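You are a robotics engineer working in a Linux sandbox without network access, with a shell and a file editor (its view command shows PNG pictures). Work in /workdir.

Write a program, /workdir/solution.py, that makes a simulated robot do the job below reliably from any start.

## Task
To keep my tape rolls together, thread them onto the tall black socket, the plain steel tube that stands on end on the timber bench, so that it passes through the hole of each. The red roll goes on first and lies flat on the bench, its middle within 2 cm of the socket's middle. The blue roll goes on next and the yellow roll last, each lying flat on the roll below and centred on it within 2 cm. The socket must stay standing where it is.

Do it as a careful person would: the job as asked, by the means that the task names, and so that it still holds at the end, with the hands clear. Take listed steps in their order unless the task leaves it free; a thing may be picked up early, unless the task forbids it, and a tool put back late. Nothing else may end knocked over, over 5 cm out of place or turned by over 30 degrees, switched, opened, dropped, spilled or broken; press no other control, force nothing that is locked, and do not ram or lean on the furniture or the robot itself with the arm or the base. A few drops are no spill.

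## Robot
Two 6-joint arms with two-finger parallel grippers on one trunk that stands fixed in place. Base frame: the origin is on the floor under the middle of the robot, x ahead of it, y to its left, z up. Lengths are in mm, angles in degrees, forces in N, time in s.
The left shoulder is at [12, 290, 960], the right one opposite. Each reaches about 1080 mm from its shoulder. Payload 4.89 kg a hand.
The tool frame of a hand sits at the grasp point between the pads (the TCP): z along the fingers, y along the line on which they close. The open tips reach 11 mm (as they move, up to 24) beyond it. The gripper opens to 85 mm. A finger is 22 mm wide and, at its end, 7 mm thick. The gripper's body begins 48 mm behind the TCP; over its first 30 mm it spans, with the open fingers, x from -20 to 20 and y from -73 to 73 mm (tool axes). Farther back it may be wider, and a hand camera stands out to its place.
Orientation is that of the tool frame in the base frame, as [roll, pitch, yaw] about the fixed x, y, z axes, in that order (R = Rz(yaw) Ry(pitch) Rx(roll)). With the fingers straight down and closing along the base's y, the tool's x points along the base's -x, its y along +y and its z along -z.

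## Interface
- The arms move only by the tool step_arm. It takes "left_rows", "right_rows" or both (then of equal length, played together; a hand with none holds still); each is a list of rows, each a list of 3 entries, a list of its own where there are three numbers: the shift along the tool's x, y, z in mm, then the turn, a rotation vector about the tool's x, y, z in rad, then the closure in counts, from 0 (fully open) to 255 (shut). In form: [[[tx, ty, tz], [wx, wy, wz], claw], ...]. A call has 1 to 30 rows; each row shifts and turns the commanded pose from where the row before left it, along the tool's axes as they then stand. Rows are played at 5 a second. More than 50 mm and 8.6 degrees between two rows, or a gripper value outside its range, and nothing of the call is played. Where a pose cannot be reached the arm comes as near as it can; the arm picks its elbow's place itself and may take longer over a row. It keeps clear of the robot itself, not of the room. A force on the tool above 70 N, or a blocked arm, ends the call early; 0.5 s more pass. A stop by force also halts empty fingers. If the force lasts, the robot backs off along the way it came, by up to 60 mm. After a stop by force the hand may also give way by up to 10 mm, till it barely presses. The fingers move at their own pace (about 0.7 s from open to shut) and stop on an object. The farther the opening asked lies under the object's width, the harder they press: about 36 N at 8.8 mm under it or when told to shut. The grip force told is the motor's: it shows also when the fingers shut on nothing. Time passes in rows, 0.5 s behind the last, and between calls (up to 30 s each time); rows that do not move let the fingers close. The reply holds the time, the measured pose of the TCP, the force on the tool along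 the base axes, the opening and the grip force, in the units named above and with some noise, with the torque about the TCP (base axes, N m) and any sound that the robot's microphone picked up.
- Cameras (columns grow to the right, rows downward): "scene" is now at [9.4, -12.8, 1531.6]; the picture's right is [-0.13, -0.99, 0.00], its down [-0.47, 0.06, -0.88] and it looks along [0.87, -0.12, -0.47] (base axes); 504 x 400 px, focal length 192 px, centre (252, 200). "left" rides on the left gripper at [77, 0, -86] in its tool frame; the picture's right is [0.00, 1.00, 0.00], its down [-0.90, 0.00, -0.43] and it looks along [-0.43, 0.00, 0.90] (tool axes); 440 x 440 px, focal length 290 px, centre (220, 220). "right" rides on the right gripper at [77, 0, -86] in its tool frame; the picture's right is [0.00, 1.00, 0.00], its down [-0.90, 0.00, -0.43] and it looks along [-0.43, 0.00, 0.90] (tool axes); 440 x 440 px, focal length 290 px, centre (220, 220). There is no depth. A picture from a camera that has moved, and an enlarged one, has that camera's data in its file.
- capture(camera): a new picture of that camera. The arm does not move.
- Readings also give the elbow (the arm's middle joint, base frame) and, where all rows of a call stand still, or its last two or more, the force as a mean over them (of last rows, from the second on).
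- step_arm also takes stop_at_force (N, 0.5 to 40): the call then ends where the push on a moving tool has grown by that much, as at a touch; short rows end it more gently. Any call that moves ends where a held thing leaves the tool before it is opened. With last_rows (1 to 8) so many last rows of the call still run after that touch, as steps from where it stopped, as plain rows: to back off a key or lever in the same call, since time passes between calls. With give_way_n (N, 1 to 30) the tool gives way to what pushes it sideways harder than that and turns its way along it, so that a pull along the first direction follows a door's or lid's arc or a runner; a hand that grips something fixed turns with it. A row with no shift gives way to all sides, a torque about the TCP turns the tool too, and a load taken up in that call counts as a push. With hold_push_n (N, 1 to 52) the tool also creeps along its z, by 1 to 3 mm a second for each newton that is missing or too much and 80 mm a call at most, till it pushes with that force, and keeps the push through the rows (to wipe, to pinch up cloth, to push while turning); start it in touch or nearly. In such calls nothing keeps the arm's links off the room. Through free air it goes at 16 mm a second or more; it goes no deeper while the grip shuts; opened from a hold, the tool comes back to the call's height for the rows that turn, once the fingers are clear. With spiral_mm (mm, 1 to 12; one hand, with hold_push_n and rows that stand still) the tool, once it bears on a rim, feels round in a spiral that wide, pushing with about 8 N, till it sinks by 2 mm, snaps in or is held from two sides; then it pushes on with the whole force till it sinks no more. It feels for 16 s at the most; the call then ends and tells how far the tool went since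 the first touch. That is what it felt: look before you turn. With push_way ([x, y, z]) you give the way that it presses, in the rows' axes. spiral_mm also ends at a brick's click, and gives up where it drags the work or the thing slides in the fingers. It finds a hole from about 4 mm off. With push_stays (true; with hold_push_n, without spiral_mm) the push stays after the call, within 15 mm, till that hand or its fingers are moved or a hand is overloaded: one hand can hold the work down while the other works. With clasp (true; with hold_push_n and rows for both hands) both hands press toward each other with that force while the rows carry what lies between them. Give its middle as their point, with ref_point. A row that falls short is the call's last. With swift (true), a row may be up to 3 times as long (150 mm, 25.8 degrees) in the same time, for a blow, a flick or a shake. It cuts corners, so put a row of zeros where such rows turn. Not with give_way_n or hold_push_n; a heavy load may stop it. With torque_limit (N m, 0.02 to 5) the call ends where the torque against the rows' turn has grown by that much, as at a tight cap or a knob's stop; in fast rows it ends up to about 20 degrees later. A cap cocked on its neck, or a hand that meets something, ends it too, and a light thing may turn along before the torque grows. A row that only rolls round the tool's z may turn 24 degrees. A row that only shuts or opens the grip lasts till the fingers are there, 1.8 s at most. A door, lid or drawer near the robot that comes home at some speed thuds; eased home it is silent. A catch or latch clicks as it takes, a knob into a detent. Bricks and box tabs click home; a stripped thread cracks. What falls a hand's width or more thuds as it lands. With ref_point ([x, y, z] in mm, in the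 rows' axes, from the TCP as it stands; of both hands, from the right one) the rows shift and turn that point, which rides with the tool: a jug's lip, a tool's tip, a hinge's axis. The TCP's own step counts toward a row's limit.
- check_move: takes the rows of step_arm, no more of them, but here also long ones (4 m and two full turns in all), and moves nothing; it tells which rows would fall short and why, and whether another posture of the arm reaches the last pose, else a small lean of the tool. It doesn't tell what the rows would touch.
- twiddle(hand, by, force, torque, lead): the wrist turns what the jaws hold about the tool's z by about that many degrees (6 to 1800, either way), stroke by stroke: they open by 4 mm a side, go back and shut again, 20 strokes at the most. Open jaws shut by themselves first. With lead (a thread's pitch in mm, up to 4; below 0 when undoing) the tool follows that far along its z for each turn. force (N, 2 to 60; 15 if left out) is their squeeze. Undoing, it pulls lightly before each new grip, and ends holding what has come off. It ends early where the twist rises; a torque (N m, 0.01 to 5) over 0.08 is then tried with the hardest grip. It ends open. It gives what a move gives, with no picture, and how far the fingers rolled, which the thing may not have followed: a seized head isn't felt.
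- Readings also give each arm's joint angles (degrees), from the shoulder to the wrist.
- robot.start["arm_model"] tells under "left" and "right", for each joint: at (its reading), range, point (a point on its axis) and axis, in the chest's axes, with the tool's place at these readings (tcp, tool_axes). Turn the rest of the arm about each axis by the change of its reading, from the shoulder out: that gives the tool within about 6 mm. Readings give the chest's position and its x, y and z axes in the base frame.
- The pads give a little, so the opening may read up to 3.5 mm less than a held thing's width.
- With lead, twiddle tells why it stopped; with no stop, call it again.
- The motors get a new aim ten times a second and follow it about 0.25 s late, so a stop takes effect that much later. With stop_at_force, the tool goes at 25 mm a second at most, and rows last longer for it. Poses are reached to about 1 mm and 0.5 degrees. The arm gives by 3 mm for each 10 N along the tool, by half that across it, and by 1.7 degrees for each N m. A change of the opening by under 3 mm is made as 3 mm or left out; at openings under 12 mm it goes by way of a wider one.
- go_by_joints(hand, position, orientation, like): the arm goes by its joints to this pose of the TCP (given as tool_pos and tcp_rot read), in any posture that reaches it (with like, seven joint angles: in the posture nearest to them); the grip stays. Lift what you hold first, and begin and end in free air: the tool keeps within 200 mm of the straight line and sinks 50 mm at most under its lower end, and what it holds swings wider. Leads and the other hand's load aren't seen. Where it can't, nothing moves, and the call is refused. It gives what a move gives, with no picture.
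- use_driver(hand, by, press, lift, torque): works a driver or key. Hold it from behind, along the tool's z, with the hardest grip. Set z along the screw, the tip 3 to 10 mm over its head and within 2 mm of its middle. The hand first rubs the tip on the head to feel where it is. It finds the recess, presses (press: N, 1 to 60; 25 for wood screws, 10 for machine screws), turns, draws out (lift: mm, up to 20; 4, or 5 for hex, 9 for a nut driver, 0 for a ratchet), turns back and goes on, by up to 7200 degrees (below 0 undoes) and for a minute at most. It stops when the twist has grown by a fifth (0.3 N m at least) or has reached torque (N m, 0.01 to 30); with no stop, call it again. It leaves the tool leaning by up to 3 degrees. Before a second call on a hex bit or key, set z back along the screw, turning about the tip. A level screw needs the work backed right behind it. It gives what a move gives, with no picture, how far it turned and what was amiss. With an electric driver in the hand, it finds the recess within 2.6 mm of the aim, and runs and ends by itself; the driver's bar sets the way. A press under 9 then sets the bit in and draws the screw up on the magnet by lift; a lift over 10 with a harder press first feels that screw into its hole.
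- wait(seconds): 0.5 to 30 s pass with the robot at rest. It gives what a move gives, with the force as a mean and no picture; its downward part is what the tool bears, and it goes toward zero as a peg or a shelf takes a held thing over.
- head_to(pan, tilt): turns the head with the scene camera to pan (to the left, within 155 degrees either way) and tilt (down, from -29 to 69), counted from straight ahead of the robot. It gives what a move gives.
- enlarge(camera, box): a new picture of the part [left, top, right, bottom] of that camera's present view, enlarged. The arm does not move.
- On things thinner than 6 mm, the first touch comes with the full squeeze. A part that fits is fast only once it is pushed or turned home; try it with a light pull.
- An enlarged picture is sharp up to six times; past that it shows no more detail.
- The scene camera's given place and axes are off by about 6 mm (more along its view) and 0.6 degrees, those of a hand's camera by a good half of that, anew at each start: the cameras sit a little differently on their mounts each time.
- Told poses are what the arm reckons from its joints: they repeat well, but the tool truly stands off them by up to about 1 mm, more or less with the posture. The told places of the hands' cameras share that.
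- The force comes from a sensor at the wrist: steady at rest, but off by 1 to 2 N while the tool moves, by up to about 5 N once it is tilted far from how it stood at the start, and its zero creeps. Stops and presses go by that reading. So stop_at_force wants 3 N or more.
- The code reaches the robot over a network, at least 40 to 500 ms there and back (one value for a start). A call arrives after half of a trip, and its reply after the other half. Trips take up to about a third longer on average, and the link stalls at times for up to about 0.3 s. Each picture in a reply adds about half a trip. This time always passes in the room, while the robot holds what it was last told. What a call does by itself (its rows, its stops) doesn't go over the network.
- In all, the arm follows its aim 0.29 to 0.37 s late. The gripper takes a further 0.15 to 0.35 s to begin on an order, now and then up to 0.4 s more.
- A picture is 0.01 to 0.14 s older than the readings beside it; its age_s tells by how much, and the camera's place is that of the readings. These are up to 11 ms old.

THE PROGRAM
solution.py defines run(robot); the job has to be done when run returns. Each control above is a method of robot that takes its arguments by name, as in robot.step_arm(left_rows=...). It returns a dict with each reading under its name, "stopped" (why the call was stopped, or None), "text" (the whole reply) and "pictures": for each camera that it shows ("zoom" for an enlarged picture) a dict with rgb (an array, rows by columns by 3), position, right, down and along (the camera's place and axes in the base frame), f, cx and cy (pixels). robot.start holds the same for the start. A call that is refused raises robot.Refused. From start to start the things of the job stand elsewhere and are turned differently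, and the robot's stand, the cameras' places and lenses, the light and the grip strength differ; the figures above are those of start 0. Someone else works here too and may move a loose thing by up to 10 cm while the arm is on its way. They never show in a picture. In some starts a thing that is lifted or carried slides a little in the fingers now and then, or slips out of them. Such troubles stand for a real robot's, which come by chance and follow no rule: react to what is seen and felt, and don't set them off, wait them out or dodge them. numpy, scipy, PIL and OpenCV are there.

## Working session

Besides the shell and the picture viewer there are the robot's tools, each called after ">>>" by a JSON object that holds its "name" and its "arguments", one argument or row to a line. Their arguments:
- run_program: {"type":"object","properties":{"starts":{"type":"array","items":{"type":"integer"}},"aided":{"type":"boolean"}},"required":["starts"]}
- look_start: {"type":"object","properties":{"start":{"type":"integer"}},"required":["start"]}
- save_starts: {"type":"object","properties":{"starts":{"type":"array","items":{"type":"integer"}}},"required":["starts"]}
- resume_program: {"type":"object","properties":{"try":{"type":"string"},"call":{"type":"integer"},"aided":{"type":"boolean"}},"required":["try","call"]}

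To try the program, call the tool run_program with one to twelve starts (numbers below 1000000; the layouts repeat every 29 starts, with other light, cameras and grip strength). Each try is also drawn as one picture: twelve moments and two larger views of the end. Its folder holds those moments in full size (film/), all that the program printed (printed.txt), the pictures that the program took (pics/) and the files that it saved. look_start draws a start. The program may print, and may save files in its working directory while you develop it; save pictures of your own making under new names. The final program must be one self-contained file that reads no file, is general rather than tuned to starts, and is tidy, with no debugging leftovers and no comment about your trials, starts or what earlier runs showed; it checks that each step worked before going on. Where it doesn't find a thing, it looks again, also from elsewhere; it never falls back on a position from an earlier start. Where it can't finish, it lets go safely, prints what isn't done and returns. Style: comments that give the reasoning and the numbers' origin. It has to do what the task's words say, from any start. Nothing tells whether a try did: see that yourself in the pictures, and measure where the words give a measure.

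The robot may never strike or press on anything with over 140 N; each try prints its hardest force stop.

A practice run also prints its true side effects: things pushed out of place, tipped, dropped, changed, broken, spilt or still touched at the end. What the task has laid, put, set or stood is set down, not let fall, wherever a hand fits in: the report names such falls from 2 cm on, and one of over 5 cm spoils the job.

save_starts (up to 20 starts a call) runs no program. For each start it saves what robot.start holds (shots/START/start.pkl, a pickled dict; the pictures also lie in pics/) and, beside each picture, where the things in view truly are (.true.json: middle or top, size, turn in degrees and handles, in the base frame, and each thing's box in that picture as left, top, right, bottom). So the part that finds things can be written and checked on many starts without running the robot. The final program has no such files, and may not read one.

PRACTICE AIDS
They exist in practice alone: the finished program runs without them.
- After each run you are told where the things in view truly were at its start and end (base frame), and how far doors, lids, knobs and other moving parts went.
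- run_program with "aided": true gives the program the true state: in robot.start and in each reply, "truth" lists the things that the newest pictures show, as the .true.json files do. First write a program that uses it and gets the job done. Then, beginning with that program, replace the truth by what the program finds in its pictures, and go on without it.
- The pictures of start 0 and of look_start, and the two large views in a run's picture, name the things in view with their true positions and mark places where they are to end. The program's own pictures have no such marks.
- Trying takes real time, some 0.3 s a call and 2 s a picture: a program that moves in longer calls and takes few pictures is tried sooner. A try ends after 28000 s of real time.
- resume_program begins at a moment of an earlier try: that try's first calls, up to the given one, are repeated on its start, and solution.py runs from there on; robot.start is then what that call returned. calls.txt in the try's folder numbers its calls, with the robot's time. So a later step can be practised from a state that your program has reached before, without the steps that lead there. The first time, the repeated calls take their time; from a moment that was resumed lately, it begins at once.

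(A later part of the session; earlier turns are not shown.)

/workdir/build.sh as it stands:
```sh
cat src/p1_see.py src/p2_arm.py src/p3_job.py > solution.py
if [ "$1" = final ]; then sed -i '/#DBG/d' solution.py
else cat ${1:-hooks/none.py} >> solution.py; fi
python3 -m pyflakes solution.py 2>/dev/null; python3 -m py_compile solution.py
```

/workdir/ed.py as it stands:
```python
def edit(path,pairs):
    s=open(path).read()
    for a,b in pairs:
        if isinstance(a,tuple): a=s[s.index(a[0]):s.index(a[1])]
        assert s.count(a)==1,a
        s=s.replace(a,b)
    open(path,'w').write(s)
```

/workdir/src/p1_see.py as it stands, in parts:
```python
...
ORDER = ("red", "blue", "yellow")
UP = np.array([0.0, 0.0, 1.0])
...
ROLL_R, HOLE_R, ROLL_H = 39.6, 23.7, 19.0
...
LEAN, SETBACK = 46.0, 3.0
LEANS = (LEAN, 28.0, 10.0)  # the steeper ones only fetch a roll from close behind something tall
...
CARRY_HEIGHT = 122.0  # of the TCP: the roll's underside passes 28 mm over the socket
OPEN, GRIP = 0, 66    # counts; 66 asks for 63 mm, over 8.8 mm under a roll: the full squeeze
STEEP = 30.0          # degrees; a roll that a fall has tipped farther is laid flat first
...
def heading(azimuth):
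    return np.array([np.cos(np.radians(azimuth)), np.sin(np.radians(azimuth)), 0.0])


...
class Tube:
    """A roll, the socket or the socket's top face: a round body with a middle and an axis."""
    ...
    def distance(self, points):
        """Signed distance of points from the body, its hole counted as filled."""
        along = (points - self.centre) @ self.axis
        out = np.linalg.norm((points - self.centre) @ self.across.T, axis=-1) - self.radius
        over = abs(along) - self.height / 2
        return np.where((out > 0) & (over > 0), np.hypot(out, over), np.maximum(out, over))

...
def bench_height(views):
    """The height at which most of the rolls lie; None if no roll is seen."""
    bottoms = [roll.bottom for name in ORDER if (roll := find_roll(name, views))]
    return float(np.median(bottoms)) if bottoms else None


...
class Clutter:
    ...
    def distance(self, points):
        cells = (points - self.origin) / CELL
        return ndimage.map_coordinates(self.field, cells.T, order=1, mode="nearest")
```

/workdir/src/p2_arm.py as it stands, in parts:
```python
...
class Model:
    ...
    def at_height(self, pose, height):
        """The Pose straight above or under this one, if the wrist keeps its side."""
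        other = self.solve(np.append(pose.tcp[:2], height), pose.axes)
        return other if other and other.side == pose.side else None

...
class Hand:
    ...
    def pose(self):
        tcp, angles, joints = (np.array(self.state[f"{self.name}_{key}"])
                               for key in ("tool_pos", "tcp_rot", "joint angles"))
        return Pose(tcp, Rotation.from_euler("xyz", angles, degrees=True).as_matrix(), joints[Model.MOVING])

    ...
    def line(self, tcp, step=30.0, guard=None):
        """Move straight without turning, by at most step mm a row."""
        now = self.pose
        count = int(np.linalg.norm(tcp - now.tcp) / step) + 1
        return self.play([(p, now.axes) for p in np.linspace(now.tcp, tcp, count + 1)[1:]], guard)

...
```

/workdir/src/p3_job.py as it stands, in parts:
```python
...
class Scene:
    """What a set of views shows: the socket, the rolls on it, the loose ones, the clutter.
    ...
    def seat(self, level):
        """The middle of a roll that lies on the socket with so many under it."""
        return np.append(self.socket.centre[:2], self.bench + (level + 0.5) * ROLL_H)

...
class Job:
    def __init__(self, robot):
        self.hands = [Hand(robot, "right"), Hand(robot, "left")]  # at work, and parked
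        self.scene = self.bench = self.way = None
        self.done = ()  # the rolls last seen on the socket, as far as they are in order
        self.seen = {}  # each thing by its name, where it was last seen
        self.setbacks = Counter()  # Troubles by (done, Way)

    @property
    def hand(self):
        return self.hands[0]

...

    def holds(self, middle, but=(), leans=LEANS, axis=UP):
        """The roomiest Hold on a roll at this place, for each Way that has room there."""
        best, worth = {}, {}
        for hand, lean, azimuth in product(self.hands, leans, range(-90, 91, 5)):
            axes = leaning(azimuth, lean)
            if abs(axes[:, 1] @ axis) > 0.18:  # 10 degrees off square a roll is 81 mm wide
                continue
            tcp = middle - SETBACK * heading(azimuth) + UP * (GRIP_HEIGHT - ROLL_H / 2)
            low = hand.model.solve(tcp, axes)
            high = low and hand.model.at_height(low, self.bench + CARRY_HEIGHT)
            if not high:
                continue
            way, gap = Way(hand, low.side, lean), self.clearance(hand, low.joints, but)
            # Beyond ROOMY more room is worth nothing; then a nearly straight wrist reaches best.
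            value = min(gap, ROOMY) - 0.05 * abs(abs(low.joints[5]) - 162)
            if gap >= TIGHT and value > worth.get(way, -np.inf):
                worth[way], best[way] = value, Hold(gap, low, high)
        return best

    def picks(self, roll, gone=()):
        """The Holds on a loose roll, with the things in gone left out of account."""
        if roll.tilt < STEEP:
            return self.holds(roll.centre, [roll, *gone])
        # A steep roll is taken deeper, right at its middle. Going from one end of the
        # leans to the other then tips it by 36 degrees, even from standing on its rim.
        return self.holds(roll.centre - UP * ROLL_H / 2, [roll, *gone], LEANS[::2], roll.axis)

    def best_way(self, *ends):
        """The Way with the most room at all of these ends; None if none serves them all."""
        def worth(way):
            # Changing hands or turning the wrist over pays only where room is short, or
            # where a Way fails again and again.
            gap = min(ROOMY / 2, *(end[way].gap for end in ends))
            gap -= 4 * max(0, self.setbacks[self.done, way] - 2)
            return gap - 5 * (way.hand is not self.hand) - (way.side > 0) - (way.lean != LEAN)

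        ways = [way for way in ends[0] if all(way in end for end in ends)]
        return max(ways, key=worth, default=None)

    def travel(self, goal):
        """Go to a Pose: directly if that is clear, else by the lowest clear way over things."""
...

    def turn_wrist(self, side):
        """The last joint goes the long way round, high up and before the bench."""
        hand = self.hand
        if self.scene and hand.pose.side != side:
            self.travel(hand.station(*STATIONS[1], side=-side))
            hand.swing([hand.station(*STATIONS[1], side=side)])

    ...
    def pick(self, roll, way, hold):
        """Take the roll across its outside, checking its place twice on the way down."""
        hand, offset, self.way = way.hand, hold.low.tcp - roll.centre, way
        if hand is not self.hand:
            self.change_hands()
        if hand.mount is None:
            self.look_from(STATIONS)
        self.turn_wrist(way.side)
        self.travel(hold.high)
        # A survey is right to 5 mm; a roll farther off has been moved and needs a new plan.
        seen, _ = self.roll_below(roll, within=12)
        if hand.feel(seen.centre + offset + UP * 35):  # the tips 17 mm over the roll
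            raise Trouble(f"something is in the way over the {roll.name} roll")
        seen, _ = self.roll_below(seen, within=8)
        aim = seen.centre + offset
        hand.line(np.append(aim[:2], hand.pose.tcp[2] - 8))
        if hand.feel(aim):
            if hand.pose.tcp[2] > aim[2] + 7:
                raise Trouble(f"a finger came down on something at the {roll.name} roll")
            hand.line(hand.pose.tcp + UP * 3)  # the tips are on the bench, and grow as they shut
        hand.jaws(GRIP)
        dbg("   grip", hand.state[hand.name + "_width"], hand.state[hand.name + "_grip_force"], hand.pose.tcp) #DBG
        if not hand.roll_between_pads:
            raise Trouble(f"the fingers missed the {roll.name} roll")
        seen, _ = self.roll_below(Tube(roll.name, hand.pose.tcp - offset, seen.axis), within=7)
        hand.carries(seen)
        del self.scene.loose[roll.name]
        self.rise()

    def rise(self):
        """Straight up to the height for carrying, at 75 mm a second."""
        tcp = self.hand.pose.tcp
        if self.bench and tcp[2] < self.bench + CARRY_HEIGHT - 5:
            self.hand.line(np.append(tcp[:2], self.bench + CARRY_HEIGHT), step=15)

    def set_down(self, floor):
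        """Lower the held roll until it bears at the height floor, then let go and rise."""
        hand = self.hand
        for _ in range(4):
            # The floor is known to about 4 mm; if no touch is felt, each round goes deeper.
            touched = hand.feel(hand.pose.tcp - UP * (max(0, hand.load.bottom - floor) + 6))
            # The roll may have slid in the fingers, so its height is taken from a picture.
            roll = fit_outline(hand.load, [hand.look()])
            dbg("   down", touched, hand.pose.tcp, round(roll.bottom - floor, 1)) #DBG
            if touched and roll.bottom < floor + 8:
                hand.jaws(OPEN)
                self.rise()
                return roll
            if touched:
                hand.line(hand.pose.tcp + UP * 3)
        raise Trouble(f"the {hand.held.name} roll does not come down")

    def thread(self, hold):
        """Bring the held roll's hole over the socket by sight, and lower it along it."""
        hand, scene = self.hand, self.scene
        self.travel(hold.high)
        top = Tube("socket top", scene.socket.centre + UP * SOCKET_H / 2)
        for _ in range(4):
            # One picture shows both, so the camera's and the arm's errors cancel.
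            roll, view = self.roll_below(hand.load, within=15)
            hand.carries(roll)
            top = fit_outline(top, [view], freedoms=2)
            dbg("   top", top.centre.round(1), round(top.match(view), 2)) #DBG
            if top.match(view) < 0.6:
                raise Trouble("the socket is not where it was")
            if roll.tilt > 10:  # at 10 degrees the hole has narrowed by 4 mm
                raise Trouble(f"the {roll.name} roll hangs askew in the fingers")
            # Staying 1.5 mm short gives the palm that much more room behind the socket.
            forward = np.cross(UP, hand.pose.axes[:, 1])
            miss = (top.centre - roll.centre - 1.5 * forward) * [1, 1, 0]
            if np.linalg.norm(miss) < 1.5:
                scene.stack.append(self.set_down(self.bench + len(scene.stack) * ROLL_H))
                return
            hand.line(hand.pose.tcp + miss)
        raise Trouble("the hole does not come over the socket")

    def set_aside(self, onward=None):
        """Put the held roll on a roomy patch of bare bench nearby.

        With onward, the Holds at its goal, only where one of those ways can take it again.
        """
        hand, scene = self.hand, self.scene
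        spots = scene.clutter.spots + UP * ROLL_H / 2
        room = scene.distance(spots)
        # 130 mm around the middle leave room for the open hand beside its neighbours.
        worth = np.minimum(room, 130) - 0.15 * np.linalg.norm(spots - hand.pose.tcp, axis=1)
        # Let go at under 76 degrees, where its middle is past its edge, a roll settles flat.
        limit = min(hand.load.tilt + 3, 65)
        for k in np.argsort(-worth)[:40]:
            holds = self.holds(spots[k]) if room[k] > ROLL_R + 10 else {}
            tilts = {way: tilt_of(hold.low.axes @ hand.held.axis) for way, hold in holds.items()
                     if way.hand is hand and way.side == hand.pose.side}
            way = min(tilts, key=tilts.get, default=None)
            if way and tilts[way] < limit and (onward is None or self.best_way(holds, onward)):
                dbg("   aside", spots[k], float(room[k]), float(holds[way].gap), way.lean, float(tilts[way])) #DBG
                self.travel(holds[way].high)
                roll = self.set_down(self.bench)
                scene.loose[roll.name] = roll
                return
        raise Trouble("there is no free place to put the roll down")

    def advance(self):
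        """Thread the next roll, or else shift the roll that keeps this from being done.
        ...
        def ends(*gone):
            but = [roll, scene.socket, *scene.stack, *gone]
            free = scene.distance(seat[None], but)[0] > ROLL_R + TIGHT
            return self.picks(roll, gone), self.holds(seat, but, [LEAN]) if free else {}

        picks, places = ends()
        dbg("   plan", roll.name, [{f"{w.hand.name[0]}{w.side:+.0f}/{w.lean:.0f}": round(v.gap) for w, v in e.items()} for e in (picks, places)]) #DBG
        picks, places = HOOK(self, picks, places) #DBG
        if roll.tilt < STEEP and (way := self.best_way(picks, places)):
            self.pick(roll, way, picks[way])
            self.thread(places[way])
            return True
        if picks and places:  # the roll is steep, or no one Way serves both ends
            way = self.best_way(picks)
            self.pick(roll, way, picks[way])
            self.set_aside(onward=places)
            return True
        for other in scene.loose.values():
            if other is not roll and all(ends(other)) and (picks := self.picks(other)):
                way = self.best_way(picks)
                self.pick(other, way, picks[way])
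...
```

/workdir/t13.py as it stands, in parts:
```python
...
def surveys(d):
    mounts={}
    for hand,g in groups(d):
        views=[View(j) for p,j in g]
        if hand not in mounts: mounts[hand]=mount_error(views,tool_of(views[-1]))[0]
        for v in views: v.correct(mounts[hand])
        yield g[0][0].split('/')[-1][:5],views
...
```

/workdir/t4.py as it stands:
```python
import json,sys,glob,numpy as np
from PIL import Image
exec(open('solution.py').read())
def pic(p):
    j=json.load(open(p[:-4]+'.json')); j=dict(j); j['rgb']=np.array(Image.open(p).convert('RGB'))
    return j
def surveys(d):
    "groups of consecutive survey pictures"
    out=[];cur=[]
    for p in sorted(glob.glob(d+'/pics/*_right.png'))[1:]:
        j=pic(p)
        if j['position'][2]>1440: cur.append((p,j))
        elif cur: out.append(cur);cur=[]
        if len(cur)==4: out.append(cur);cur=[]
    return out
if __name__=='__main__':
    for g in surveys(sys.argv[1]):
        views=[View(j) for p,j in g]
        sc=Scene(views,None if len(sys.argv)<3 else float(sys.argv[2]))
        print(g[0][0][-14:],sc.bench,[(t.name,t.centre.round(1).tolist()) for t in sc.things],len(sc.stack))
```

```bash
cd /workdir && cat > t18.py <<'EOF'
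"""how often is there no plan for a roll that has fallen flat close to the socket / anywhere near its way"""
import copy,collections,os
from t13 import *
import pickle
class R: pass
def load(d):
    st=int(d.split('start')[1])
    r=R(); r.start=pickle.load(open(f'shots/{st%29}/start.pkl','rb'))
    job=Job(r); n,views=next(surveys(d))
    job.bench=bench_height(views); job.scene=Scene(views,job.bench,{})
    return job
def trial(d):
    job=load(d); base=job.scene; rng=np.random.default_rng(1); res=[]
    if base.missing: return res
    for it in range(9):
        sc=copy.copy(base); sc.loose=dict(base.loose); stage=it%3
        sc.stack=[Tube(n,sc.seat(k)) for k,n in enumerate(ORDER[:stage])]
        for n in ORDER[:stage]: del sc.loose[n]
        name=ORDER[stage]; old=sc.loose[name]; s=sc.seat(0)
        az=np.degrees(np.arctan2(*(old.centre-s)[1::-1]))
        for _ in range(100):
            p=s+heading(az+rng.normal(0,25))*((56 if stage==0 else 80)+rng.uniform(0,12))
            if sc.distance(p[None],[old])[0]>ROLL_R-1: break
        sc.loose[name]=Tube(name,p); job.scene=sc
        log=[]
        job.pick=lambda r,w,h:log.extend([f'{w.hand.name[0]}{w.side:.0f}'+('s' if w.lean!=LEAN else ''),r.name+'%d'%h.gap,int(h.high.tcp[2]-job.bench)])
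        job.thread=lambda h:log.append('thread%d'%h.gap)
        job.set_aside=lambda onward=None:log.append('aside')
        if not job.advance(): log=['none']
        res.append((d,name,log,p.round().tolist(),s.round().tolist()))
    return res
if __name__=='__main__':
    D={int(d.split('start')[1])%29:d for d in sorted(glob.glob('runs/00[789]_*')+glob.glob('runs/01[014]_*'))}
    with Pool() as P: out=sum(P.map(trial,list(D.values())),[])
    print(len(D),len(out),collections.Counter((r[1],r[2][-1][:4]) for r in out))
    for r in out:
        if r[2][-1][:4]=='none' or r[2][2]<120: print(r)
EOF
nproc; time python3 t18.py
```

```text
2
29 261 Counter({('yellow', 'thre'): 87, ('red', 'thre'): 72, ('blue', 'thre'): 59, ('blue', 'asid'): 14, ('blue', 'none'): 14, ('red', 'asid'): 10, ('red', 'none'): 5})
('runs/011_start28', 'red', ['none'], [803.0, 43.0, 1082.0], [740.0, 26.0, 1082.0])
('runs/014_start42', 'blue', ['none'], [832.0, -94.0, 1080.0], [854.0, -17.0, 1080.0])
('runs/014_start43', 'blue', ['none'], [829.0, -52.0, 1078.0], [807.0, 25.0, 1078.0])
('runs/009_start17', 'blue', ['none'], [829.0, -100.0, 1080.0], [832.0, -8.0, 1080.0])
('runs/009_start17', 'blue', ['none'], [830.0, -89.0, 1080.0], [832.0, -8.0, 1080.0])
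('runs/009_start30', 'blue', ['none'], [862.0, -89.0, 1081.0], [854.0, 2.0, 1081.0])
('runs/009_start30', 'blue', ['none'], [862.0, -78.0, 1081.0], [854.0, 2.0, 1081.0])
('runs/009_start32', 'blue', ['none'], [874.0, -185.0, 1080.0], [905.0, -99.0, 1080.0])
('runs/009_start32', 'blue', ['none'], [879.0, -175.0, 1080.0], [905.0, -99.0, 1080.0])
('runs/014_start33', 'blue', ['none'], [872.0, -84.0, 1079.0], [873.0, 8.0, 1079.0])
('runs/014_start33', 'red', ['none'], [865.0, 68.0, 1079.0], [873.0, 8.0, 1079.0])
('runs/014_start33', 'blue', ['none'], [873.0, -73.0, 1079.0], [873.0, 8.0, 1079.0])
('runs/014_start33', 'red', ['none'], [870.0, 73.0, 1079.0], [873.0, 8.0, 1079.0])
('runs/014_start44', 'blue', ['none'], [827.0, -76.0, 1081.0], [846.0, 2.0, 1081.0])
('runs/010_start16', 'blue', ['none'], [863.0, -71.0, 1079.0], [894.0, 3.0, 1079.0])
('runs/010_start18', 'red', ['none'], [830.0, 89.0, 1081.0], [841.0, 28.0, 1081.0])
('runs/010_start18', 'red', ['none'], [835.0, 94.0, 1081.0], [841.0, 28.0, 1081.0])
('runs/010_start26', 'blue', ['none'], [812.0, -45.0, 1080.0], [823.0, 34.0, 1080.0])
('runs/014_start37', 'blue', ['none'], [814.0, -44.0, 1078.0], [813.0, 36.0, 1078.0])
real	3m25.318s
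user	6m17.630s
sys	0m1.656s
```

```bash
cd /workdir && cp -r src src_v4 && cat ed.py && python3 - <<'EOF'
from ed import edit
edit('src/p1_see.py',[
("OPEN, GRIP = 0, 66 ", "FETCH_HEIGHT = 70.0   # where that is out of reach: it still passes 13 mm over two rolls\nOPEN, GRIP = 0, 66 "),
])
edit('src/p3_job.py',[
("    def holds(self, middle, but=(), leans=LEANS, axis=UP):", "    def holds(self, middle, but=(), leans=LEANS, axis=UP, height=CARRY_HEIGHT):"),
("high = low and hand.model.at_height(low, self.bench + CARRY_HEIGHT)", "high = low and hand.model.at_height(low, self.bench + height)"),
(("        if roll.tilt < STEEP:\n            return self.holds(roll.centre, [roll, *gone])", "    def best_way"),
'''        middle, leans, axis = roll.centre, LEANS, UP
        if roll.tilt >= STEEP:
            # A steep roll is taken deeper, right at its middle. Going from one end of the
            # leans to the other then tips it by 36 degrees, even from standing on its rim.
            middle, leans, axis = roll.centre - UP * ROLL_H / 2, LEANS[::2], roll.axis
        return (self.holds(middle, [roll, *gone], leans, axis)
                or self.holds(middle, [roll, *gone], leans, axis, FETCH_HEIGHT))

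'''),
])
EOF
sed -n '/def picks/,/def travel/p' src/p3_job.py
```

```text
def edit(path,pairs):
    s=open(path).read()
    for a,b in pairs:
        if isinstance(a,tuple): a=s[s.index(a[0]):s.index(a[1])]
        assert s.count(a)==1,a
        s=s.replace(a,b)
    open(path,'w').write(s)
    def picks(self, roll, gone=()):
        """The Holds on a loose roll, with the things in gone left out of account."""
        middle, leans, axis = roll.centre, LEANS, UP
        if roll.tilt >= STEEP:
            # A steep roll is taken deeper, right at its middle. Going from one end of the
            # leans to the other then tips it by 36 degrees, even from standing on its rim.
            middle, leans, axis = roll.centre - UP * ROLL_H / 2, LEANS[::2], roll.axis
        return (self.holds(middle, [roll, *gone], leans, axis)
                or self.holds(middle, [roll, *gone], leans, axis, FETCH_HEIGHT))

    def best_way(self, *ends):
        """The Way with the most room at all of these ends; None if none serves them all."""
        def worth(way):
            # Changing hands or turning the wrist over pays only where room is short, or
            # where a Way fails again and again.
            gap = min(ROOMY / 2, *(end[way].gap for end in ends))
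            gap -= 4 * max(0, self.setbacks[self.done, way] - 2)
            return gap - 5 * (way.hand is not self.hand) - (way.side > 0) - (way.lean != LEAN)

        ways = [way for way in ends[0] if all(way in end for end in ends)]
        return max(ways, key=worth, default=None)

    def travel(self, goal):
```

```bash
cd /workdir && python3 - <<'EOF'
from ed import edit
edit('src/p3_job.py',[
("        self.setbacks = Counter()  # Troubles by (done, Way)\n", "        self.setbacks = Counter()  # Troubles by (done, Way)\n        self.ceiling = 0.0  # the height from which the hand last went straight down\n"),
("    def turn_wrist(self, side):", '''    def hover(self, hold):
        self.travel(hold.high)
        self.ceiling = hold.high.tcp[2]

    def rise(self):
        """Straight back up to where the hand hovered, at 75 mm a second."""
        tcp = self.hand.pose.tcp
        if tcp[2] < self.ceiling - 5:
            self.hand.line(np.append(tcp[:2], self.ceiling), step=15)

    def turn_wrist(self, side):'''),
(('    def rise(self):\n        """Straight up to the height for carrying', "    def set_down"), ""),
("        self.turn_wrist(way.side)\n        self.travel(hold.high)", "        self.turn_wrist(way.side)\n        self.hover(hold)"),
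("        hand, scene = self.hand, self.scene\n        self.travel(hold.high)", "        hand, scene = self.hand, self.scene\n        self.hover(hold)"),
("                self.travel(holds[way].high)", "                self.hover(holds[way])"),
])
EOF
sh build.sh; time python3 t18.py
```

```text
29 261 Counter({('yellow', 'thre'): 87, ('red', 'thre'): 74, ('blue', 'thre'): 62, ('blue', 'asid'): 19, ('red', 'asid'): 11, ('blue', 'none'): 6, ('red', 'none'): 2})
('runs/011_start28', 'red', ['l-1s', 'red11', 70, 'aside'], [803.0, 43.0, 1082.0], [740.0, 26.0, 1082.0])
('runs/014_start42', 'blue', ['r1s', 'blue24', 70, 'aside'], [832.0, -94.0, 1080.0], [854.0, -17.0, 1080.0])
('runs/014_start43', 'blue', ['none'], [829.0, -52.0, 1078.0], [807.0, 25.0, 1078.0])
('runs/009_start17', 'blue', ['l-1', 'blue3', 70, 'thread68'], [829.0, -100.0, 1080.0], [832.0, -8.0, 1080.0])
('runs/009_start17', 'blue', ['r1s', 'blue21', 70, 'aside'], [830.0, -89.0, 1080.0], [832.0, -8.0, 1080.0])
('runs/009_start30', 'blue', ['none'], [862.0, -89.0, 1081.0], [854.0, 2.0, 1081.0])
('runs/009_start30', 'blue', ['none'], [862.0, -78.0, 1081.0], [854.0, 2.0, 1081.0])
('runs/009_start32', 'blue', ['r1s', 'blue10', 70, 'aside'], [874.0, -185.0, 1080.0], [905.0, -99.0, 1080.0])
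('runs/009_start32', 'blue', ['r1s', 'blue10', 70, 'aside'], [879.0, -175.0, 1080.0], [905.0, -99.0, 1080.0])
('runs/014_start33', 'blue', ['none'], [872.0, -84.0, 1079.0], [873.0, 8.0, 1079.0])
('runs/014_start33', 'red', ['none'], [865.0, 68.0, 1079.0], [873.0, 8.0, 1079.0])
('runs/014_start33', 'blue', ['none'], [873.0, -73.0, 1079.0], [873.0, 8.0, 1079.0])
('runs/014_start33', 'red', ['none'], [870.0, 73.0, 1079.0], [873.0, 8.0, 1079.0])
('runs/014_start44', 'blue', ['l-1', 'blue3', 70, 'thread62'], [827.0, -76.0, 1081.0], [846.0, 2.0, 1081.0])
('runs/010_start16', 'blue', ['none'], [863.0, -71.0, 1079.0], [894.0, 3.0, 1079.0])
('runs/010_start18', 'red', ['r-1', 'red6', 70, 'thread36'], [830.0, 89.0, 1081.0], [841.0, 28.0, 1081.0])
('runs/010_start18', 'red', ['r-1', 'red5', 70, 'thread36'], [835.0, 94.0, 1081.0], [841.0, 28.0, 1081.0])
('runs/010_start26', 'blue', ['l-1', 'blue7', 70, 'thread62'], [812.0, -45.0, 1080.0], [823.0, 34.0, 1080.0])
('runs/014_start37', 'blue', ['r1s', 'blue6', 70, 'aside'], [814.0, -44.0, 1078.0], [813.0, 36.0, 1078.0])
real	3m11.019s
user	5m59.834s
sys	0m1.515s
```

```bash
cd /workdir && awk '{print substr($0,1,110)}' runs/018_start13/calls.txt | grep -n -E " 25[0-9]\.| 26[0-9]\." | head -20; head -3 runs/018_start13/calls.txt | cut -c1-200
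```

```text
129:129 250.9 s step_arm
130:130 251.0 s capture
131:131 253.5 s step_arm
132:132 255.9 s step_arm
133:133 259.3 s step_arm
134:134 259.4 s capture
135:135 261.9 s step_arm
136:136 261.9 s capture
137:137 264.4 s step_arm
138:138 264.5 s capture
139:139 266.9 s step_arm
140:140 267.0 s capture
1 5.6 s step_arm
2 12.0 s step_arm
3 12.1 s capture
```

>>> {"name": "resume_program", "arguments": {
  "try": "018_start13",
  "call": 140
}}

```text
start 13: the program ran to its end; ended at 438 s after 94 calls; force stops 0; side effects: none; picture: runs/019_start13/film.png
truly, at the start (base frame, mm): tape roll middle [711.0, 188.0, 1080.0], turned -84.0 degrees; tape roll middle [764.0, -207.0, 1080.0], turned -49.0 degrees; tape roll middle [680.0, -47.0, 1080.0], turned -85.0 degrees; impact socket middle [856.0, -17.0, 1107.0], turned -90.0 degrees; shop rag middle [644.0, -200.0, 1071.0], its own corners [[591.0, -101.0, 1071.0], [599.0, -300.0, 1071.0], [604.0, -302.0, 1073.0], [592.0, -104.0, 1074.0]], 52% lying open; polish tin middle [670.0, 310.0, 1130.0], turned -90.0 degrees
truly, at the end (base frame, mm): tape roll middle [856.0, -16.0, 1079.0], turned -69.0 degrees; tape roll middle [854.0, -16.0, 1099.0], turned -69.0 degrees; tape roll middle [854.0, -17.0, 1118.0], turned -82.0 degrees; impact socket middle [856.0, -17.0, 1107.0], turned -90.0 degrees; polish tin middle [670.0, 310.0, 1130.0], turned -90.0 degrees; wax tin middle [680.0, 470.0, 1135.0], turned -90.0 degrees; screwdriver middle [630.0, -720.0, 1085.0], turned -90.0 degrees; funnel middle [670.0, 600.0, 1140.0], turned -90.0 degrees; screwdriver middle [630.0, -980.0, 1085.0], turned -90.0 degrees; black chest third drawer middle [798.0, -840.0, 1305.0], slid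 to 0.0 (shut 0.0, open 213.0); black chest fourth drawer middle [801.0, -840.0, 1377.0], slid to 0.0 (shut 0.0, open 213.0)
truly, parts that move: tackle box lid latch turns from 0 (shut) to 70 (open) degrees: 0 at the start, 0 to 0 on the way, 0 at the end; tackle box top drawer slides from 0 (shut) to 134 (open) mm: 0 at the start, 0 to 0 on the way, 0 at the end; tackle box second drawer slides from 0 (shut) to 134 (open) mm: 0 at the start, 0 to 0 on the way, 0 at the end; tackle box bottom drawer slides from 0 (shut) to 134 (open) mm: 0 at the start, 0 to 0 on the way, 0 at the end; black tool case lid turns from 0 (shut) to 105 (open) degrees: -0 at the start, -0 to -0 on the way, -0 at the end; black chest third drawer slides from 0 (shut) to 213 (open) mm: 0 at the start, 0 to 0 on the way, 0 at the end; black chest fourth drawer slides from 0 (shut) to 213 (open) mm: 0 at the start, 0 to 0 on the way, 0 at the end
there is no clear way for the arm
Done: the red, blue and yellow rolls lie on the socket in that order.
```

```bash
cd /workdir && grep -v "^   see\|^   top" runs/019_start13/dbg.txt | cut -c1-230
```

```text
   mount right [3.4, 0.3, 0.8] 100.0
   scene 1070.2 [('blue', [830.0, -89.5, 1079.7]), ('yellow', [681.0, -45.9, 1080.7]), ('red', [857.0, -15.2, 1079.2]), ('socket', [851.1, -16.6, 1107.7])] 1
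   plan blue [{'r+1/10': 26, 'l-1/46': 4}, {'r-1/46': 63, 'r+1/46': 22, 'l-1/46': 63}]
   travel [500.0, -290.0, 1350.0] right 1 140.5 25
   travel [500.0, 290.0, 1350.0] left 1 122.2 25
   travel [500.0, 100.0, 1350.0] left 1 121.0 25
   travel [500.0, -90.0, 1350.0] left 1 121.1 25
   travel [500.0, -280.0, 1350.0] left 1 135.5 25
   mount left [0.4, 0.1, 3.2] 97.3
   travel [827.0, -91.0, 1140.0] left 1 22.7 18
   grip 79.9 34.2 [826.1, -92.4, 1088.7]
   travel [848.0, -17.0, 1192.0] left 1 -5.4 18
TROUBLE there is no clear way for the arm 321.1 [825.6, -92.5, 1140.1]
   aside [780.0, -190.0, 1079.7] 135.1 48.6 46.0 1.1
   travel [777.0, -189.0, 1192.0] left 1 22.8 18
   down True [775.7, -189.0, 1089.1] -0.7
   travel [500.0, -280.0, 1350.0] left 1 42.7 25
   travel [500.0, -90.0, 1350.0] left 1 135.5 25
   travel [500.0, 100.0, 1350.0] left 1 121.1 25
   travel [500.0, 290.0, 1350.0] left 1 121.0 25
   scene 1070.2 [('blue', [780.5, -187.4, 1080.2]), ('yellow', [680.2, -45.6, 1081.5]), ('red', [855.5, -12.9, 1081.5]), ('socket', [853.7, -15.1, 1107.7])] 1
   plan blue [{'l+1/46': 47, 'l-1/46': 47, 'r-1/46': 48, 'r+1/46': 47, 'r-1/28': 32, 'r-1/10': 26}, {'l-1/46': 64, 'r-1/46': 64, 'r+1/46': 20}]
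   travel [778.0, -187.0, 1192.0] left 1 77.0 25
   grip 79.6 33.6 [775.7, -188.9, 1089.0]
   travel [851.0, -15.0, 1192.0] left 1 28.8 25
   down True [850.5, -16.8, 1108.4] -1.1
   travel [500.0, -280.0, 1350.0] left 1 40.2 25
   travel [500.0, -90.0, 1350.0] left 1 136.5 25
   travel [500.0, 100.0, 1350.0] left 1 121.1 25
   travel [500.0, 290.0, 1350.0] left 1 120.9 25
   scene 1070.2 [('yellow', [680.2, -45.6, 1081.5]), ('red', [853.6, -15.2, 1079.7]), ('blue', [854.6, -13.7, 1100.3]), ('socket', [853.6, -15.2, 1107.7])] 2
   plan yellow [{'l+1/46': 59, 'l-1/46': 118, 'l+1/28': 54, 'l-1/28': 112, 'l+1/10': 84, 'l-1/10': 93, 'r-1/46': 122, 'r+1/46': 104, 'r-1/28': 122, 'r+1/28': 90, 'r-1/10': 89, 'r+1/10': 76}, {'l-1/46': 82, 'r-1/46': 106, 'r+1/46':
   travel [677.0, -45.0, 1192.0] left 1 85.7 25
   grip 78.8 33.7 [676.3, -47.8, 1088.9]
   travel [851.0, -15.0, 1192.0] left 1 30.8 25
   down True [850.2, -17.2, 1131.4] -0.6
   travel [500.0, -280.0, 1350.0] left 1 39.5 25
   travel [500.0, -90.0, 1350.0] left 1 136.5 25
   travel [500.0, 100.0, 1350.0] left 1 121.1 25
   travel [500.0, 290.0, 1350.0] left 1 120.8 25
   scene 1070.2 [('red', [853.0, -14.7, 1079.7]), ('blue', [853.0, -14.7, 1098.7]), ('yellow', [853.8, -14.7, 1120.5]), ('socket', [853.0, -14.7, 1107.7])] 3
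   travel [500.0, 290.0, 1350.0] left 1 122.2 25
```

View /workdir/runs/019_start13/film.png

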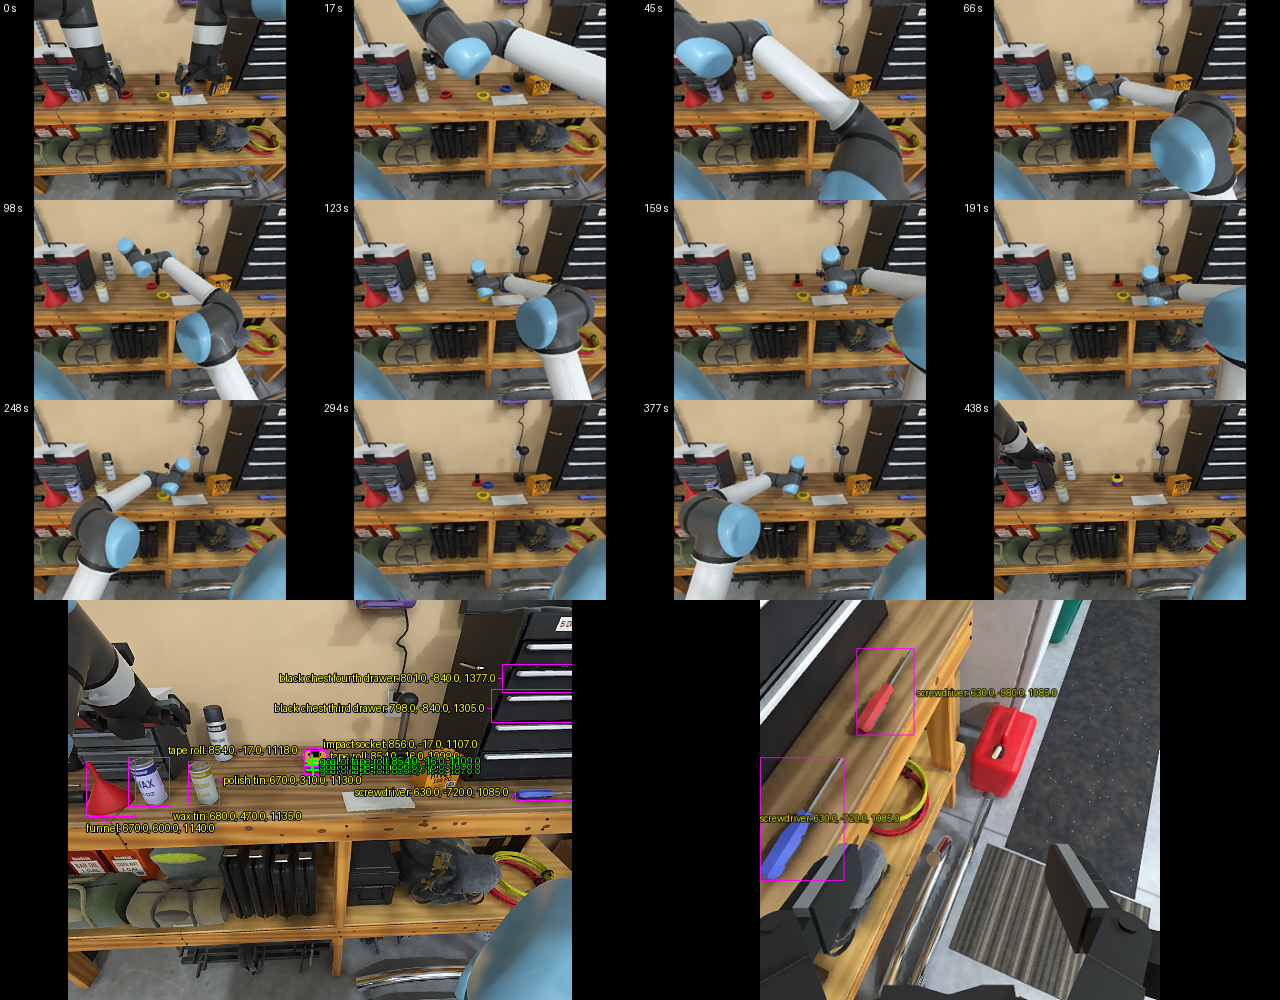

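```bash
cd /workdir && python3 - <<'EOF'
from ed import edit
edit('src/p3_job.py',[
(("        middle, leans, axis = roll.centre, LEANS, UP", "    def best_way"),
'''        if roll.tilt < STEEP:
            return self.holds(roll.centre, [roll, *gone])
        # A steep roll is taken deeper, right at its middle. Going from one end of the
        # leans to the other then tips it by 36 degrees, even from standing on its rim.
        return self.holds(roll.centre - UP * ROLL_H / 2, [roll, *gone], LEANS[::2], roll.axis)

'''),
(("        if roll.tilt < STEEP and (way := self.best_way(picks, places)):", "        if picks and places:"),
'''        if roll.tilt < STEEP:
            if way := self.best_way(picks, places):
                self.pick(roll, way, picks[way])
                self.thread(places[way])
                return True
            picks = picks or self.holds(roll.centre, [roll], height=FETCH_HEIGHT)
'''),
])
EOF
sh build.sh; sed -n '/def advance/,/def look_and_act/p' src/p3_job.py; awk 'length>100 && !/#DBG/ {print FILENAME": "FNR": "length}' src/*.py
```

```text
    def advance(self):
        """Thread the next roll, or else shift the roll that keeps this from being done.

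        False if no hand has room for either.
        """
        scene = self.scene
        roll, seat = scene.loose[ORDER[len(scene.stack)]], scene.seat(len(scene.stack))

        def ends(*gone):
            but = [roll, scene.socket, *scene.stack, *gone]
            free = scene.distance(seat[None], but)[0] > ROLL_R + TIGHT
            return self.picks(roll, gone), self.holds(seat, but, [LEAN]) if free else {}

        picks, places = ends()
        dbg("   plan", roll.name, [{f"{w.hand.name[0]}{w.side:+.0f}/{w.lean:.0f}": round(v.gap) for w, v in e.items()} for e in (picks, places)]) #DBG
        picks, places = HOOK(self, picks, places) #DBG
        if roll.tilt < STEEP:
            if way := self.best_way(picks, places):
                self.pick(roll, way, picks[way])
                self.thread(places[way])
                return True
            picks = picks or self.holds(roll.centre, [roll], height=FETCH_HEIGHT)
        if picks and places:  # the roll is steep, or no one Way serves both ends
            way = self.best_way(picks)
            self.pick(roll, way, picks[way])
            self.set_aside(onward=places)
            return True
        for other in scene.loose.values():
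            if other is not roll and all(ends(other)) and (picks := self.picks(other)):
                way = self.best_way(picks)
                self.pick(other, way, picks[way])
                self.set_aside()
                return True
        return False

    def look_and_act(self):
src/p1_see.py: 263: 102
src/p1_see.py: 282: 117
src/p1_see.py: 289: 121
src/p1_see.py: 291: 104
src/p1_see.py: 397: 109
src/p2_arm.py: 23: 101
src/p2_arm.py: 93: 110
src/p2_arm.py: 95: 101
src/p2_arm.py: 129: 108
src/p2_arm.py: 162: 112
src/p2_arm.py: 169: 108
src/p2_arm.py: 204: 110
src/p3_job.py: 144: 106
src/p3_job.py: 229: 104
src/p3_job.py: 422: 103
```

>>> {"name": "resume_program", "arguments": {
  "try": "018_start13",
  "call": 140
}}

```text
start 13: the program ran to its end; ended at 644 s after 168 calls; force stops 0; side effects: none; picture: runs/020_start13/film.png
truly, at the start (base frame, mm): tape roll middle [711.0, 188.0, 1080.0], turned -84.0 degrees; tape roll middle [764.0, -207.0, 1080.0], turned -49.0 degrees; tape roll middle [680.0, -47.0, 1080.0], turned -85.0 degrees; impact socket middle [856.0, -17.0, 1107.0], turned -90.0 degrees; shop rag middle [644.0, -200.0, 1071.0], its own corners [[591.0, -101.0, 1071.0], [599.0, -300.0, 1071.0], [604.0, -302.0, 1073.0], [592.0, -104.0, 1074.0]], 52% lying open; polish tin middle [670.0, 310.0, 1130.0], turned -90.0 degrees
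truly, at the end (base frame, mm): tape roll middle [856.0, -15.0, 1079.0], turned -70.0 degrees; timber bench middle part top [810.0, 540.0, 1070.0], turned -90.0 degrees; tape roll middle [851.0, -16.0, 1099.0], turned -63.0 degrees; tape roll middle [847.0, -21.0, 1139.0], turned -76.0 degrees; impact socket middle [856.0, -17.0, 1107.0], turned -90.0 degrees; shop rag middle [645.0, -200.0, 1071.0], its own corners [[593.0, -101.0, 1071.0], [598.0, -299.0, 1071.0], [603.0, -302.0, 1073.0], [595.0, -103.0, 1074.0]], 53% lying open; hardware pack middle [720.0, -400.0, 1125.0], turned -76.0 degrees; screwdriver middle [630.0, 790.0, 1084.0], turned -90.0 degrees; funnel middle [670.0, 600.0, 1140.0], turned -90.0 degrees; flashlight middle [683.0, 720.0, 1088.0], turned -90.0 degrees; tackle box lid latch middle [783.0, 600.0, 1295.0], turned to 0.0 degrees (shut 0.0, open 70.0); wax tin middle [680.0, 470.0, 1135.0], turned -90.0 degrees; clamp middle [900.0, -335.0, 1195.0], turned -90.0 degrees
truly, parts that move: black chest third drawer slides from 0 (shut) to 213 (open) mm: 0 at the start, 0 to 0 on the way, 0 at the end; black chest fourth drawer slides from 0 (shut) to 213 (open) mm: 0 at the start, 0 to 0 on the way, 0 at the end; black tool case lid turns from 0 (shut) to 105 (open) degrees: -0 at the start, -0 to -0 on the way, -0 at the end; tackle box top drawer slides from 0 (shut) to 134 (open) mm: 0 at the start, 0 to 0 on the way, 0 at the end; tackle box lid latch turns from 0 (shut) to 70 (open) degrees: 0 at the start, 0 to 0 on the way, 0 at the end
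the yellow roll slipped out of the fingers
the yellow roll slipped out of the fingers
the rolls on the socket are out of order: red, blue, blue, yellow
the yellow roll has not come down along the socket
Not done: these rolls were not seen on the socket: yellow
```

```bash
cd /workdir && grep -v "^   top\|^   travel" runs/020_start13/dbg.txt | cut -c1-230
```

```text
   mount right [3.5, 0.3, 0.6] 100.0
   scene 1070.5 [('blue', [829.7, -89.8, 1080.0]), ('yellow', [680.9, -46.1, 1080.8]), ('red', [857.1, -15.4, 1079.3]), ('socket', [851.8, -16.8, 1108.0])] 1
   plan blue [{}, {'r-1/46': 63, 'r+1/46': 22, 'l-1/46': 63}]
   see blue [828.9, -90.1, 1079.3] 0.7 1.0
   see blue [829.1, -90.1, 1079.1] 0.6 1.0
   grip 79.6 33.2 [826.9, -92.8, 1088.3]
   see blue [828.9, -90.2, 1078.8] 0.4 0.9
   aside [660.0, 140.0, 1080.0] 141.0 72.1 10.0 0.5
   down True [658.9, 138.8, 1093.1] -1.6
   scene 1070.5 [('blue', [662.2, 142.4, 1080.4]), ('yellow', [680.9, -46.1, 1080.8]), ('red', [857.1, -15.4, 1079.3]), ('socket', [851.8, -16.8, 1108.0])] 1
   plan blue [{'r-1/46': 76, 'r+1/46': 61, 'r-1/28': 72, 'r+1/28': 76, 'r+1/10': 70, 'l+1/46': 43, 'l-1/46': 70, 'l+1/28': 47, 'l-1/28': 67, 'l+1/10': 30, 'l-1/10': 31}, {'r-1/46': 63, 'r+1/46': 23, 'l-1/46': 63}]
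   see blue [661.6, 141.5, 1079.4] 1.4 1.0
   see blue [661.3, 141.2, 1079.0] 0.3 1.0
   grip 79.2 34.0 [658.2, 140.6, 1087.9]
   see blue [661.4, 141.2, 1078.8] 1.0 1.0
   see blue [852.1, -16.4, 1182.9] 1.2 1.0
   down True [848.1, -16.3, 1106.7] -3.0
   scene 1070.5 [('yellow', [680.9, -46.1, 1080.8]), ('red', [851.5, -16.5, 1080.0]), ('blue', [851.8, -15.5, 1100.5]), ('socket', [851.5, -16.5, 1108.0])] 2
   plan yellow [{'r-1/46': 108, 'r+1/46': 94, 'r-1/28': 112, 'r+1/28': 89, 'r-1/10': 86, 'r+1/10': 77, 'l+1/46': 59, 'l-1/46': 104, 'l+1/28': 54, 'l-1/28': 100, 'l+1/10': 73, 'l-1/10': 90}, {'r-1/46': 46, 'r+1/46': 20, 'l-1/46': 4
   see yellow [680.7, -46.6, 1079.3] 2.6 0.9
   see yellow [680.2, -47.2, 1079.1] 0.2 1.0
   grip 79.6 33.4 [676.9, -47.1, 1088.8]
   see yellow [680.2, -47.3, 1078.8] 0.9 1.0
slip stopped in row 9 (right hand): the held thing left the tool; the commanded pose is now the measured one 63.2 [677.6, -46.4, 1192.4]
TROUBLE the yellow roll slipped out of the fingers 435.5 [677.6, -46.4, 1192.4]
   scene 1070.5 [('yellow', [687.1, -60.9, 1080.3]), ('red', [851.0, -16.8, 1080.0]), ('blue', [851.8, -15.5, 1100.5]), ('socket', [851.0, -16.8, 1108.0])] 2
   plan yellow [{'r-1/46': 101, 'r+1/46': 95, 'r-1/28': 102, 'r+1/28': 85, 'r-1/10': 85, 'r+1/10': 71, 'l+1/46': 57, 'l-1/46': 93, 'l+1/28': 60, 'l-1/28': 94, 'l+1/10': 67, 'l-1/10': 90}, {'r-1/46': 46, 'r+1/46': 22, 'l-1/46': 46}
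   see yellow [686.4, -61.8, 1078.7] 0.2 0.9
   see yellow [686.2, -62.3, 1078.9] 0.7 1.0
   grip 79.6 33.4 [682.7, -61.7, 1088.6]
   see yellow [686.5, -62.1, 1078.8] 0.9 1.0
slip stopped in row 9 (right hand): the held thing left the tool; the commanded pose is now the measured one 63.2 [847.8, -17.0, 1192.4]
TROUBLE the yellow roll slipped out of the fingers 470.0 [847.8, -17.0, 1192.4]
   scene 1070.5 [('red', [841.4, -17.8, 1080.0]), ('blue', [841.4, -17.8, 1099.0]), ('blue', [841.4, -17.8, 1118.0]), ('yellow', [848.8, -21.3, 1140.7]), ('socket', [841.4, -17.8, 1108.0])] 4
   scene 1070.5 [('red', [840.6, -19.3, 1080.0]), ('blue', [840.6, -19.3, 1099.0]), ('blue', [840.6, -19.3, 1118.0]), ('yellow', [848.4, -21.1, 1138.6]), ('socket', [840.6, -19.3, 1108.0])] 4
   mount left [0.1, -0.2, 3.8] 95.2
   scene 1070.5 [('red', [841.3, -18.6, 1080.0]), ('blue', [841.3, -18.6, 1099.0]), ('blue', [841.3, -18.6, 1118.0]), ('yellow', [848.4, -21.1, 1138.6]), ('socket', [841.3, -18.6, 1108.0])] 4
   scene 1070.5 [('red', [841.5, -17.8, 1080.0]), ('blue', [841.5, -17.8, 1099.0]), ('blue', [841.5, -17.8, 1118.0]), ('yellow', [847.5, -19.9, 1140.0]), ('socket', [841.5, -17.8, 1108.0])] 4
   scene 1070.5 [('yellow', [847.2, -18.5, 1142.4])] 0
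   scene 1070.5 [('red', [848.9, -14.7, 1080.0]), ('blue', [848.9, -14.7, 1099.0]), ('yellow', [847.2, -18.5, 1142.4]), ('socket', [848.9, -14.7, 1108.0])] 3
   scene 1070.5 [('red', [841.7, -17.5, 1080.0]), ('blue', [841.7, -17.5, 1099.0]), ('yellow', [847.4, -18.8, 1142.3]), ('socket', [841.7, -17.5, 1108.0])] 3
   scene 1070.5 [('red', [840.4, -18.2, 1080.0]), ('blue', [840.4, -18.2, 1099.0]), ('yellow', [847.4, -18.8, 1142.3]), ('socket', [840.4, -18.2, 1108.0])] 3
```

View /workdir/runs/020_start13/film.png

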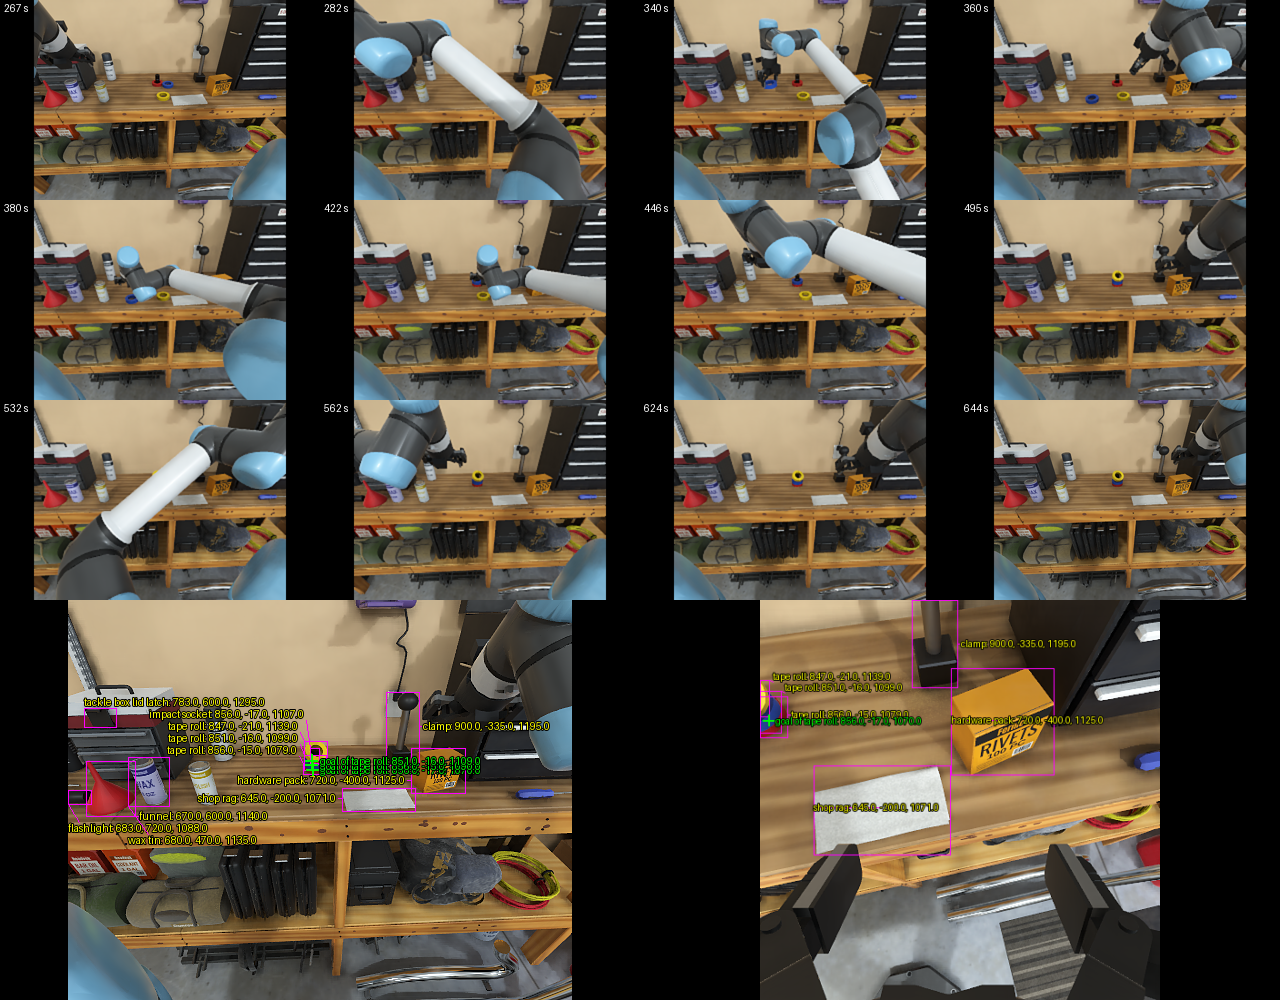

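```bash
cd /workdir && cat at.py sheet.py; python3 at.py runs/020_start13 470 8 1; grep -n " 4[67][0-9]\.\| 48[0-9]\." runs/020_start13/calls.txt
```

```text
import sys,re,glob
def pics_after(d,t,n=1,back=0):
    calls=[l.split() for l in open(d+'/calls.txt')]
    caps=[float(c[1]) for c in calls if c[3]=='capture']
    P=[p for p in sorted(glob.glob(d+'/pics/*.png')) if '/000_' not in p]
    assert len(P)==len(caps),(len(P),len(caps))
    i=next((k for k,c in enumerate(caps) if c>=t),len(caps))-back
    return P[i:i+n]
if __name__=='__main__': print(*pics_after(sys.argv[1],float(sys.argv[2]),int(sys.argv[3]),int(sys.argv[4]) if len(sys.argv)>4 else 0))
import sys,glob
from PIL import Image, ImageDraw
def sheet(files,out,cols=4,sz=440):
    rows=(len(files)+cols-1)//cols
    W=Image.new('RGB',(sz*cols,sz*rows))
    for j,f in enumerate(files):
        im=Image.open(f).convert('RGB'); k=sz/max(im.size); im=im.resize((int(im.size[0]*k),int(im.size[1]*k)),Image.LANCZOS)
        ImageDraw.Draw(im).text((2,2),'/'.join(f.split('/')[-3:]),fill=(0,255,0))
        W.paste(im,(sz*(j%cols),sz*(j//cols)))
    W.save(out)
if __name__=='__main__': sheet(sys.argv[4:],sys.argv[1],int(sys.argv[2]),int(sys.argv[3]))
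223:223 460.1 s step_arm
224:224 462.5 s step_arm
225:225 464.8 s step_arm
226:226 464.9 s capture
227:227 467.8 s step_arm
228:228 470.0 s step_arm
229:229 472.4 s step_arm
230:230 476.4 s step_arm
231:231 476.4 s capture
232:232 478.9 s step_arm
233:233 479.0 s capture
234:234 481.2 s step_arm
235:235 481.3 s capture
236:236 483.8 s step_arm
237:237 483.9 s capture
238:238 487.4 s step_arm
239:239 487.5 s captureTraceback (most recent call last):
  File "/workdir/at.py", line 9, in <module>
    if __name__=='__main__': print(*pics_after(sys.argv[1],float(sys.argv[2]),int(sys.argv[3]),int(sys.argv[4]) if len(sys.argv)>4 else 0))
                                    ~~~~~~~~~~^^^^^^^^^^^^^^^^^^^^^^^^^^^^^^^^^^^^^^^^^^^^^^^^^^^^^^^^^^^^^^^^^^^^^^^^^^^^^^^^^^^^^^^^^^^^
  File "/workdir/at.py", line 6, in pics_after
    assert len(P)==len(caps),(len(P),len(caps))
           ^^^^^^^^^^^^^^^^^
AssertionError: (68, 120)
```

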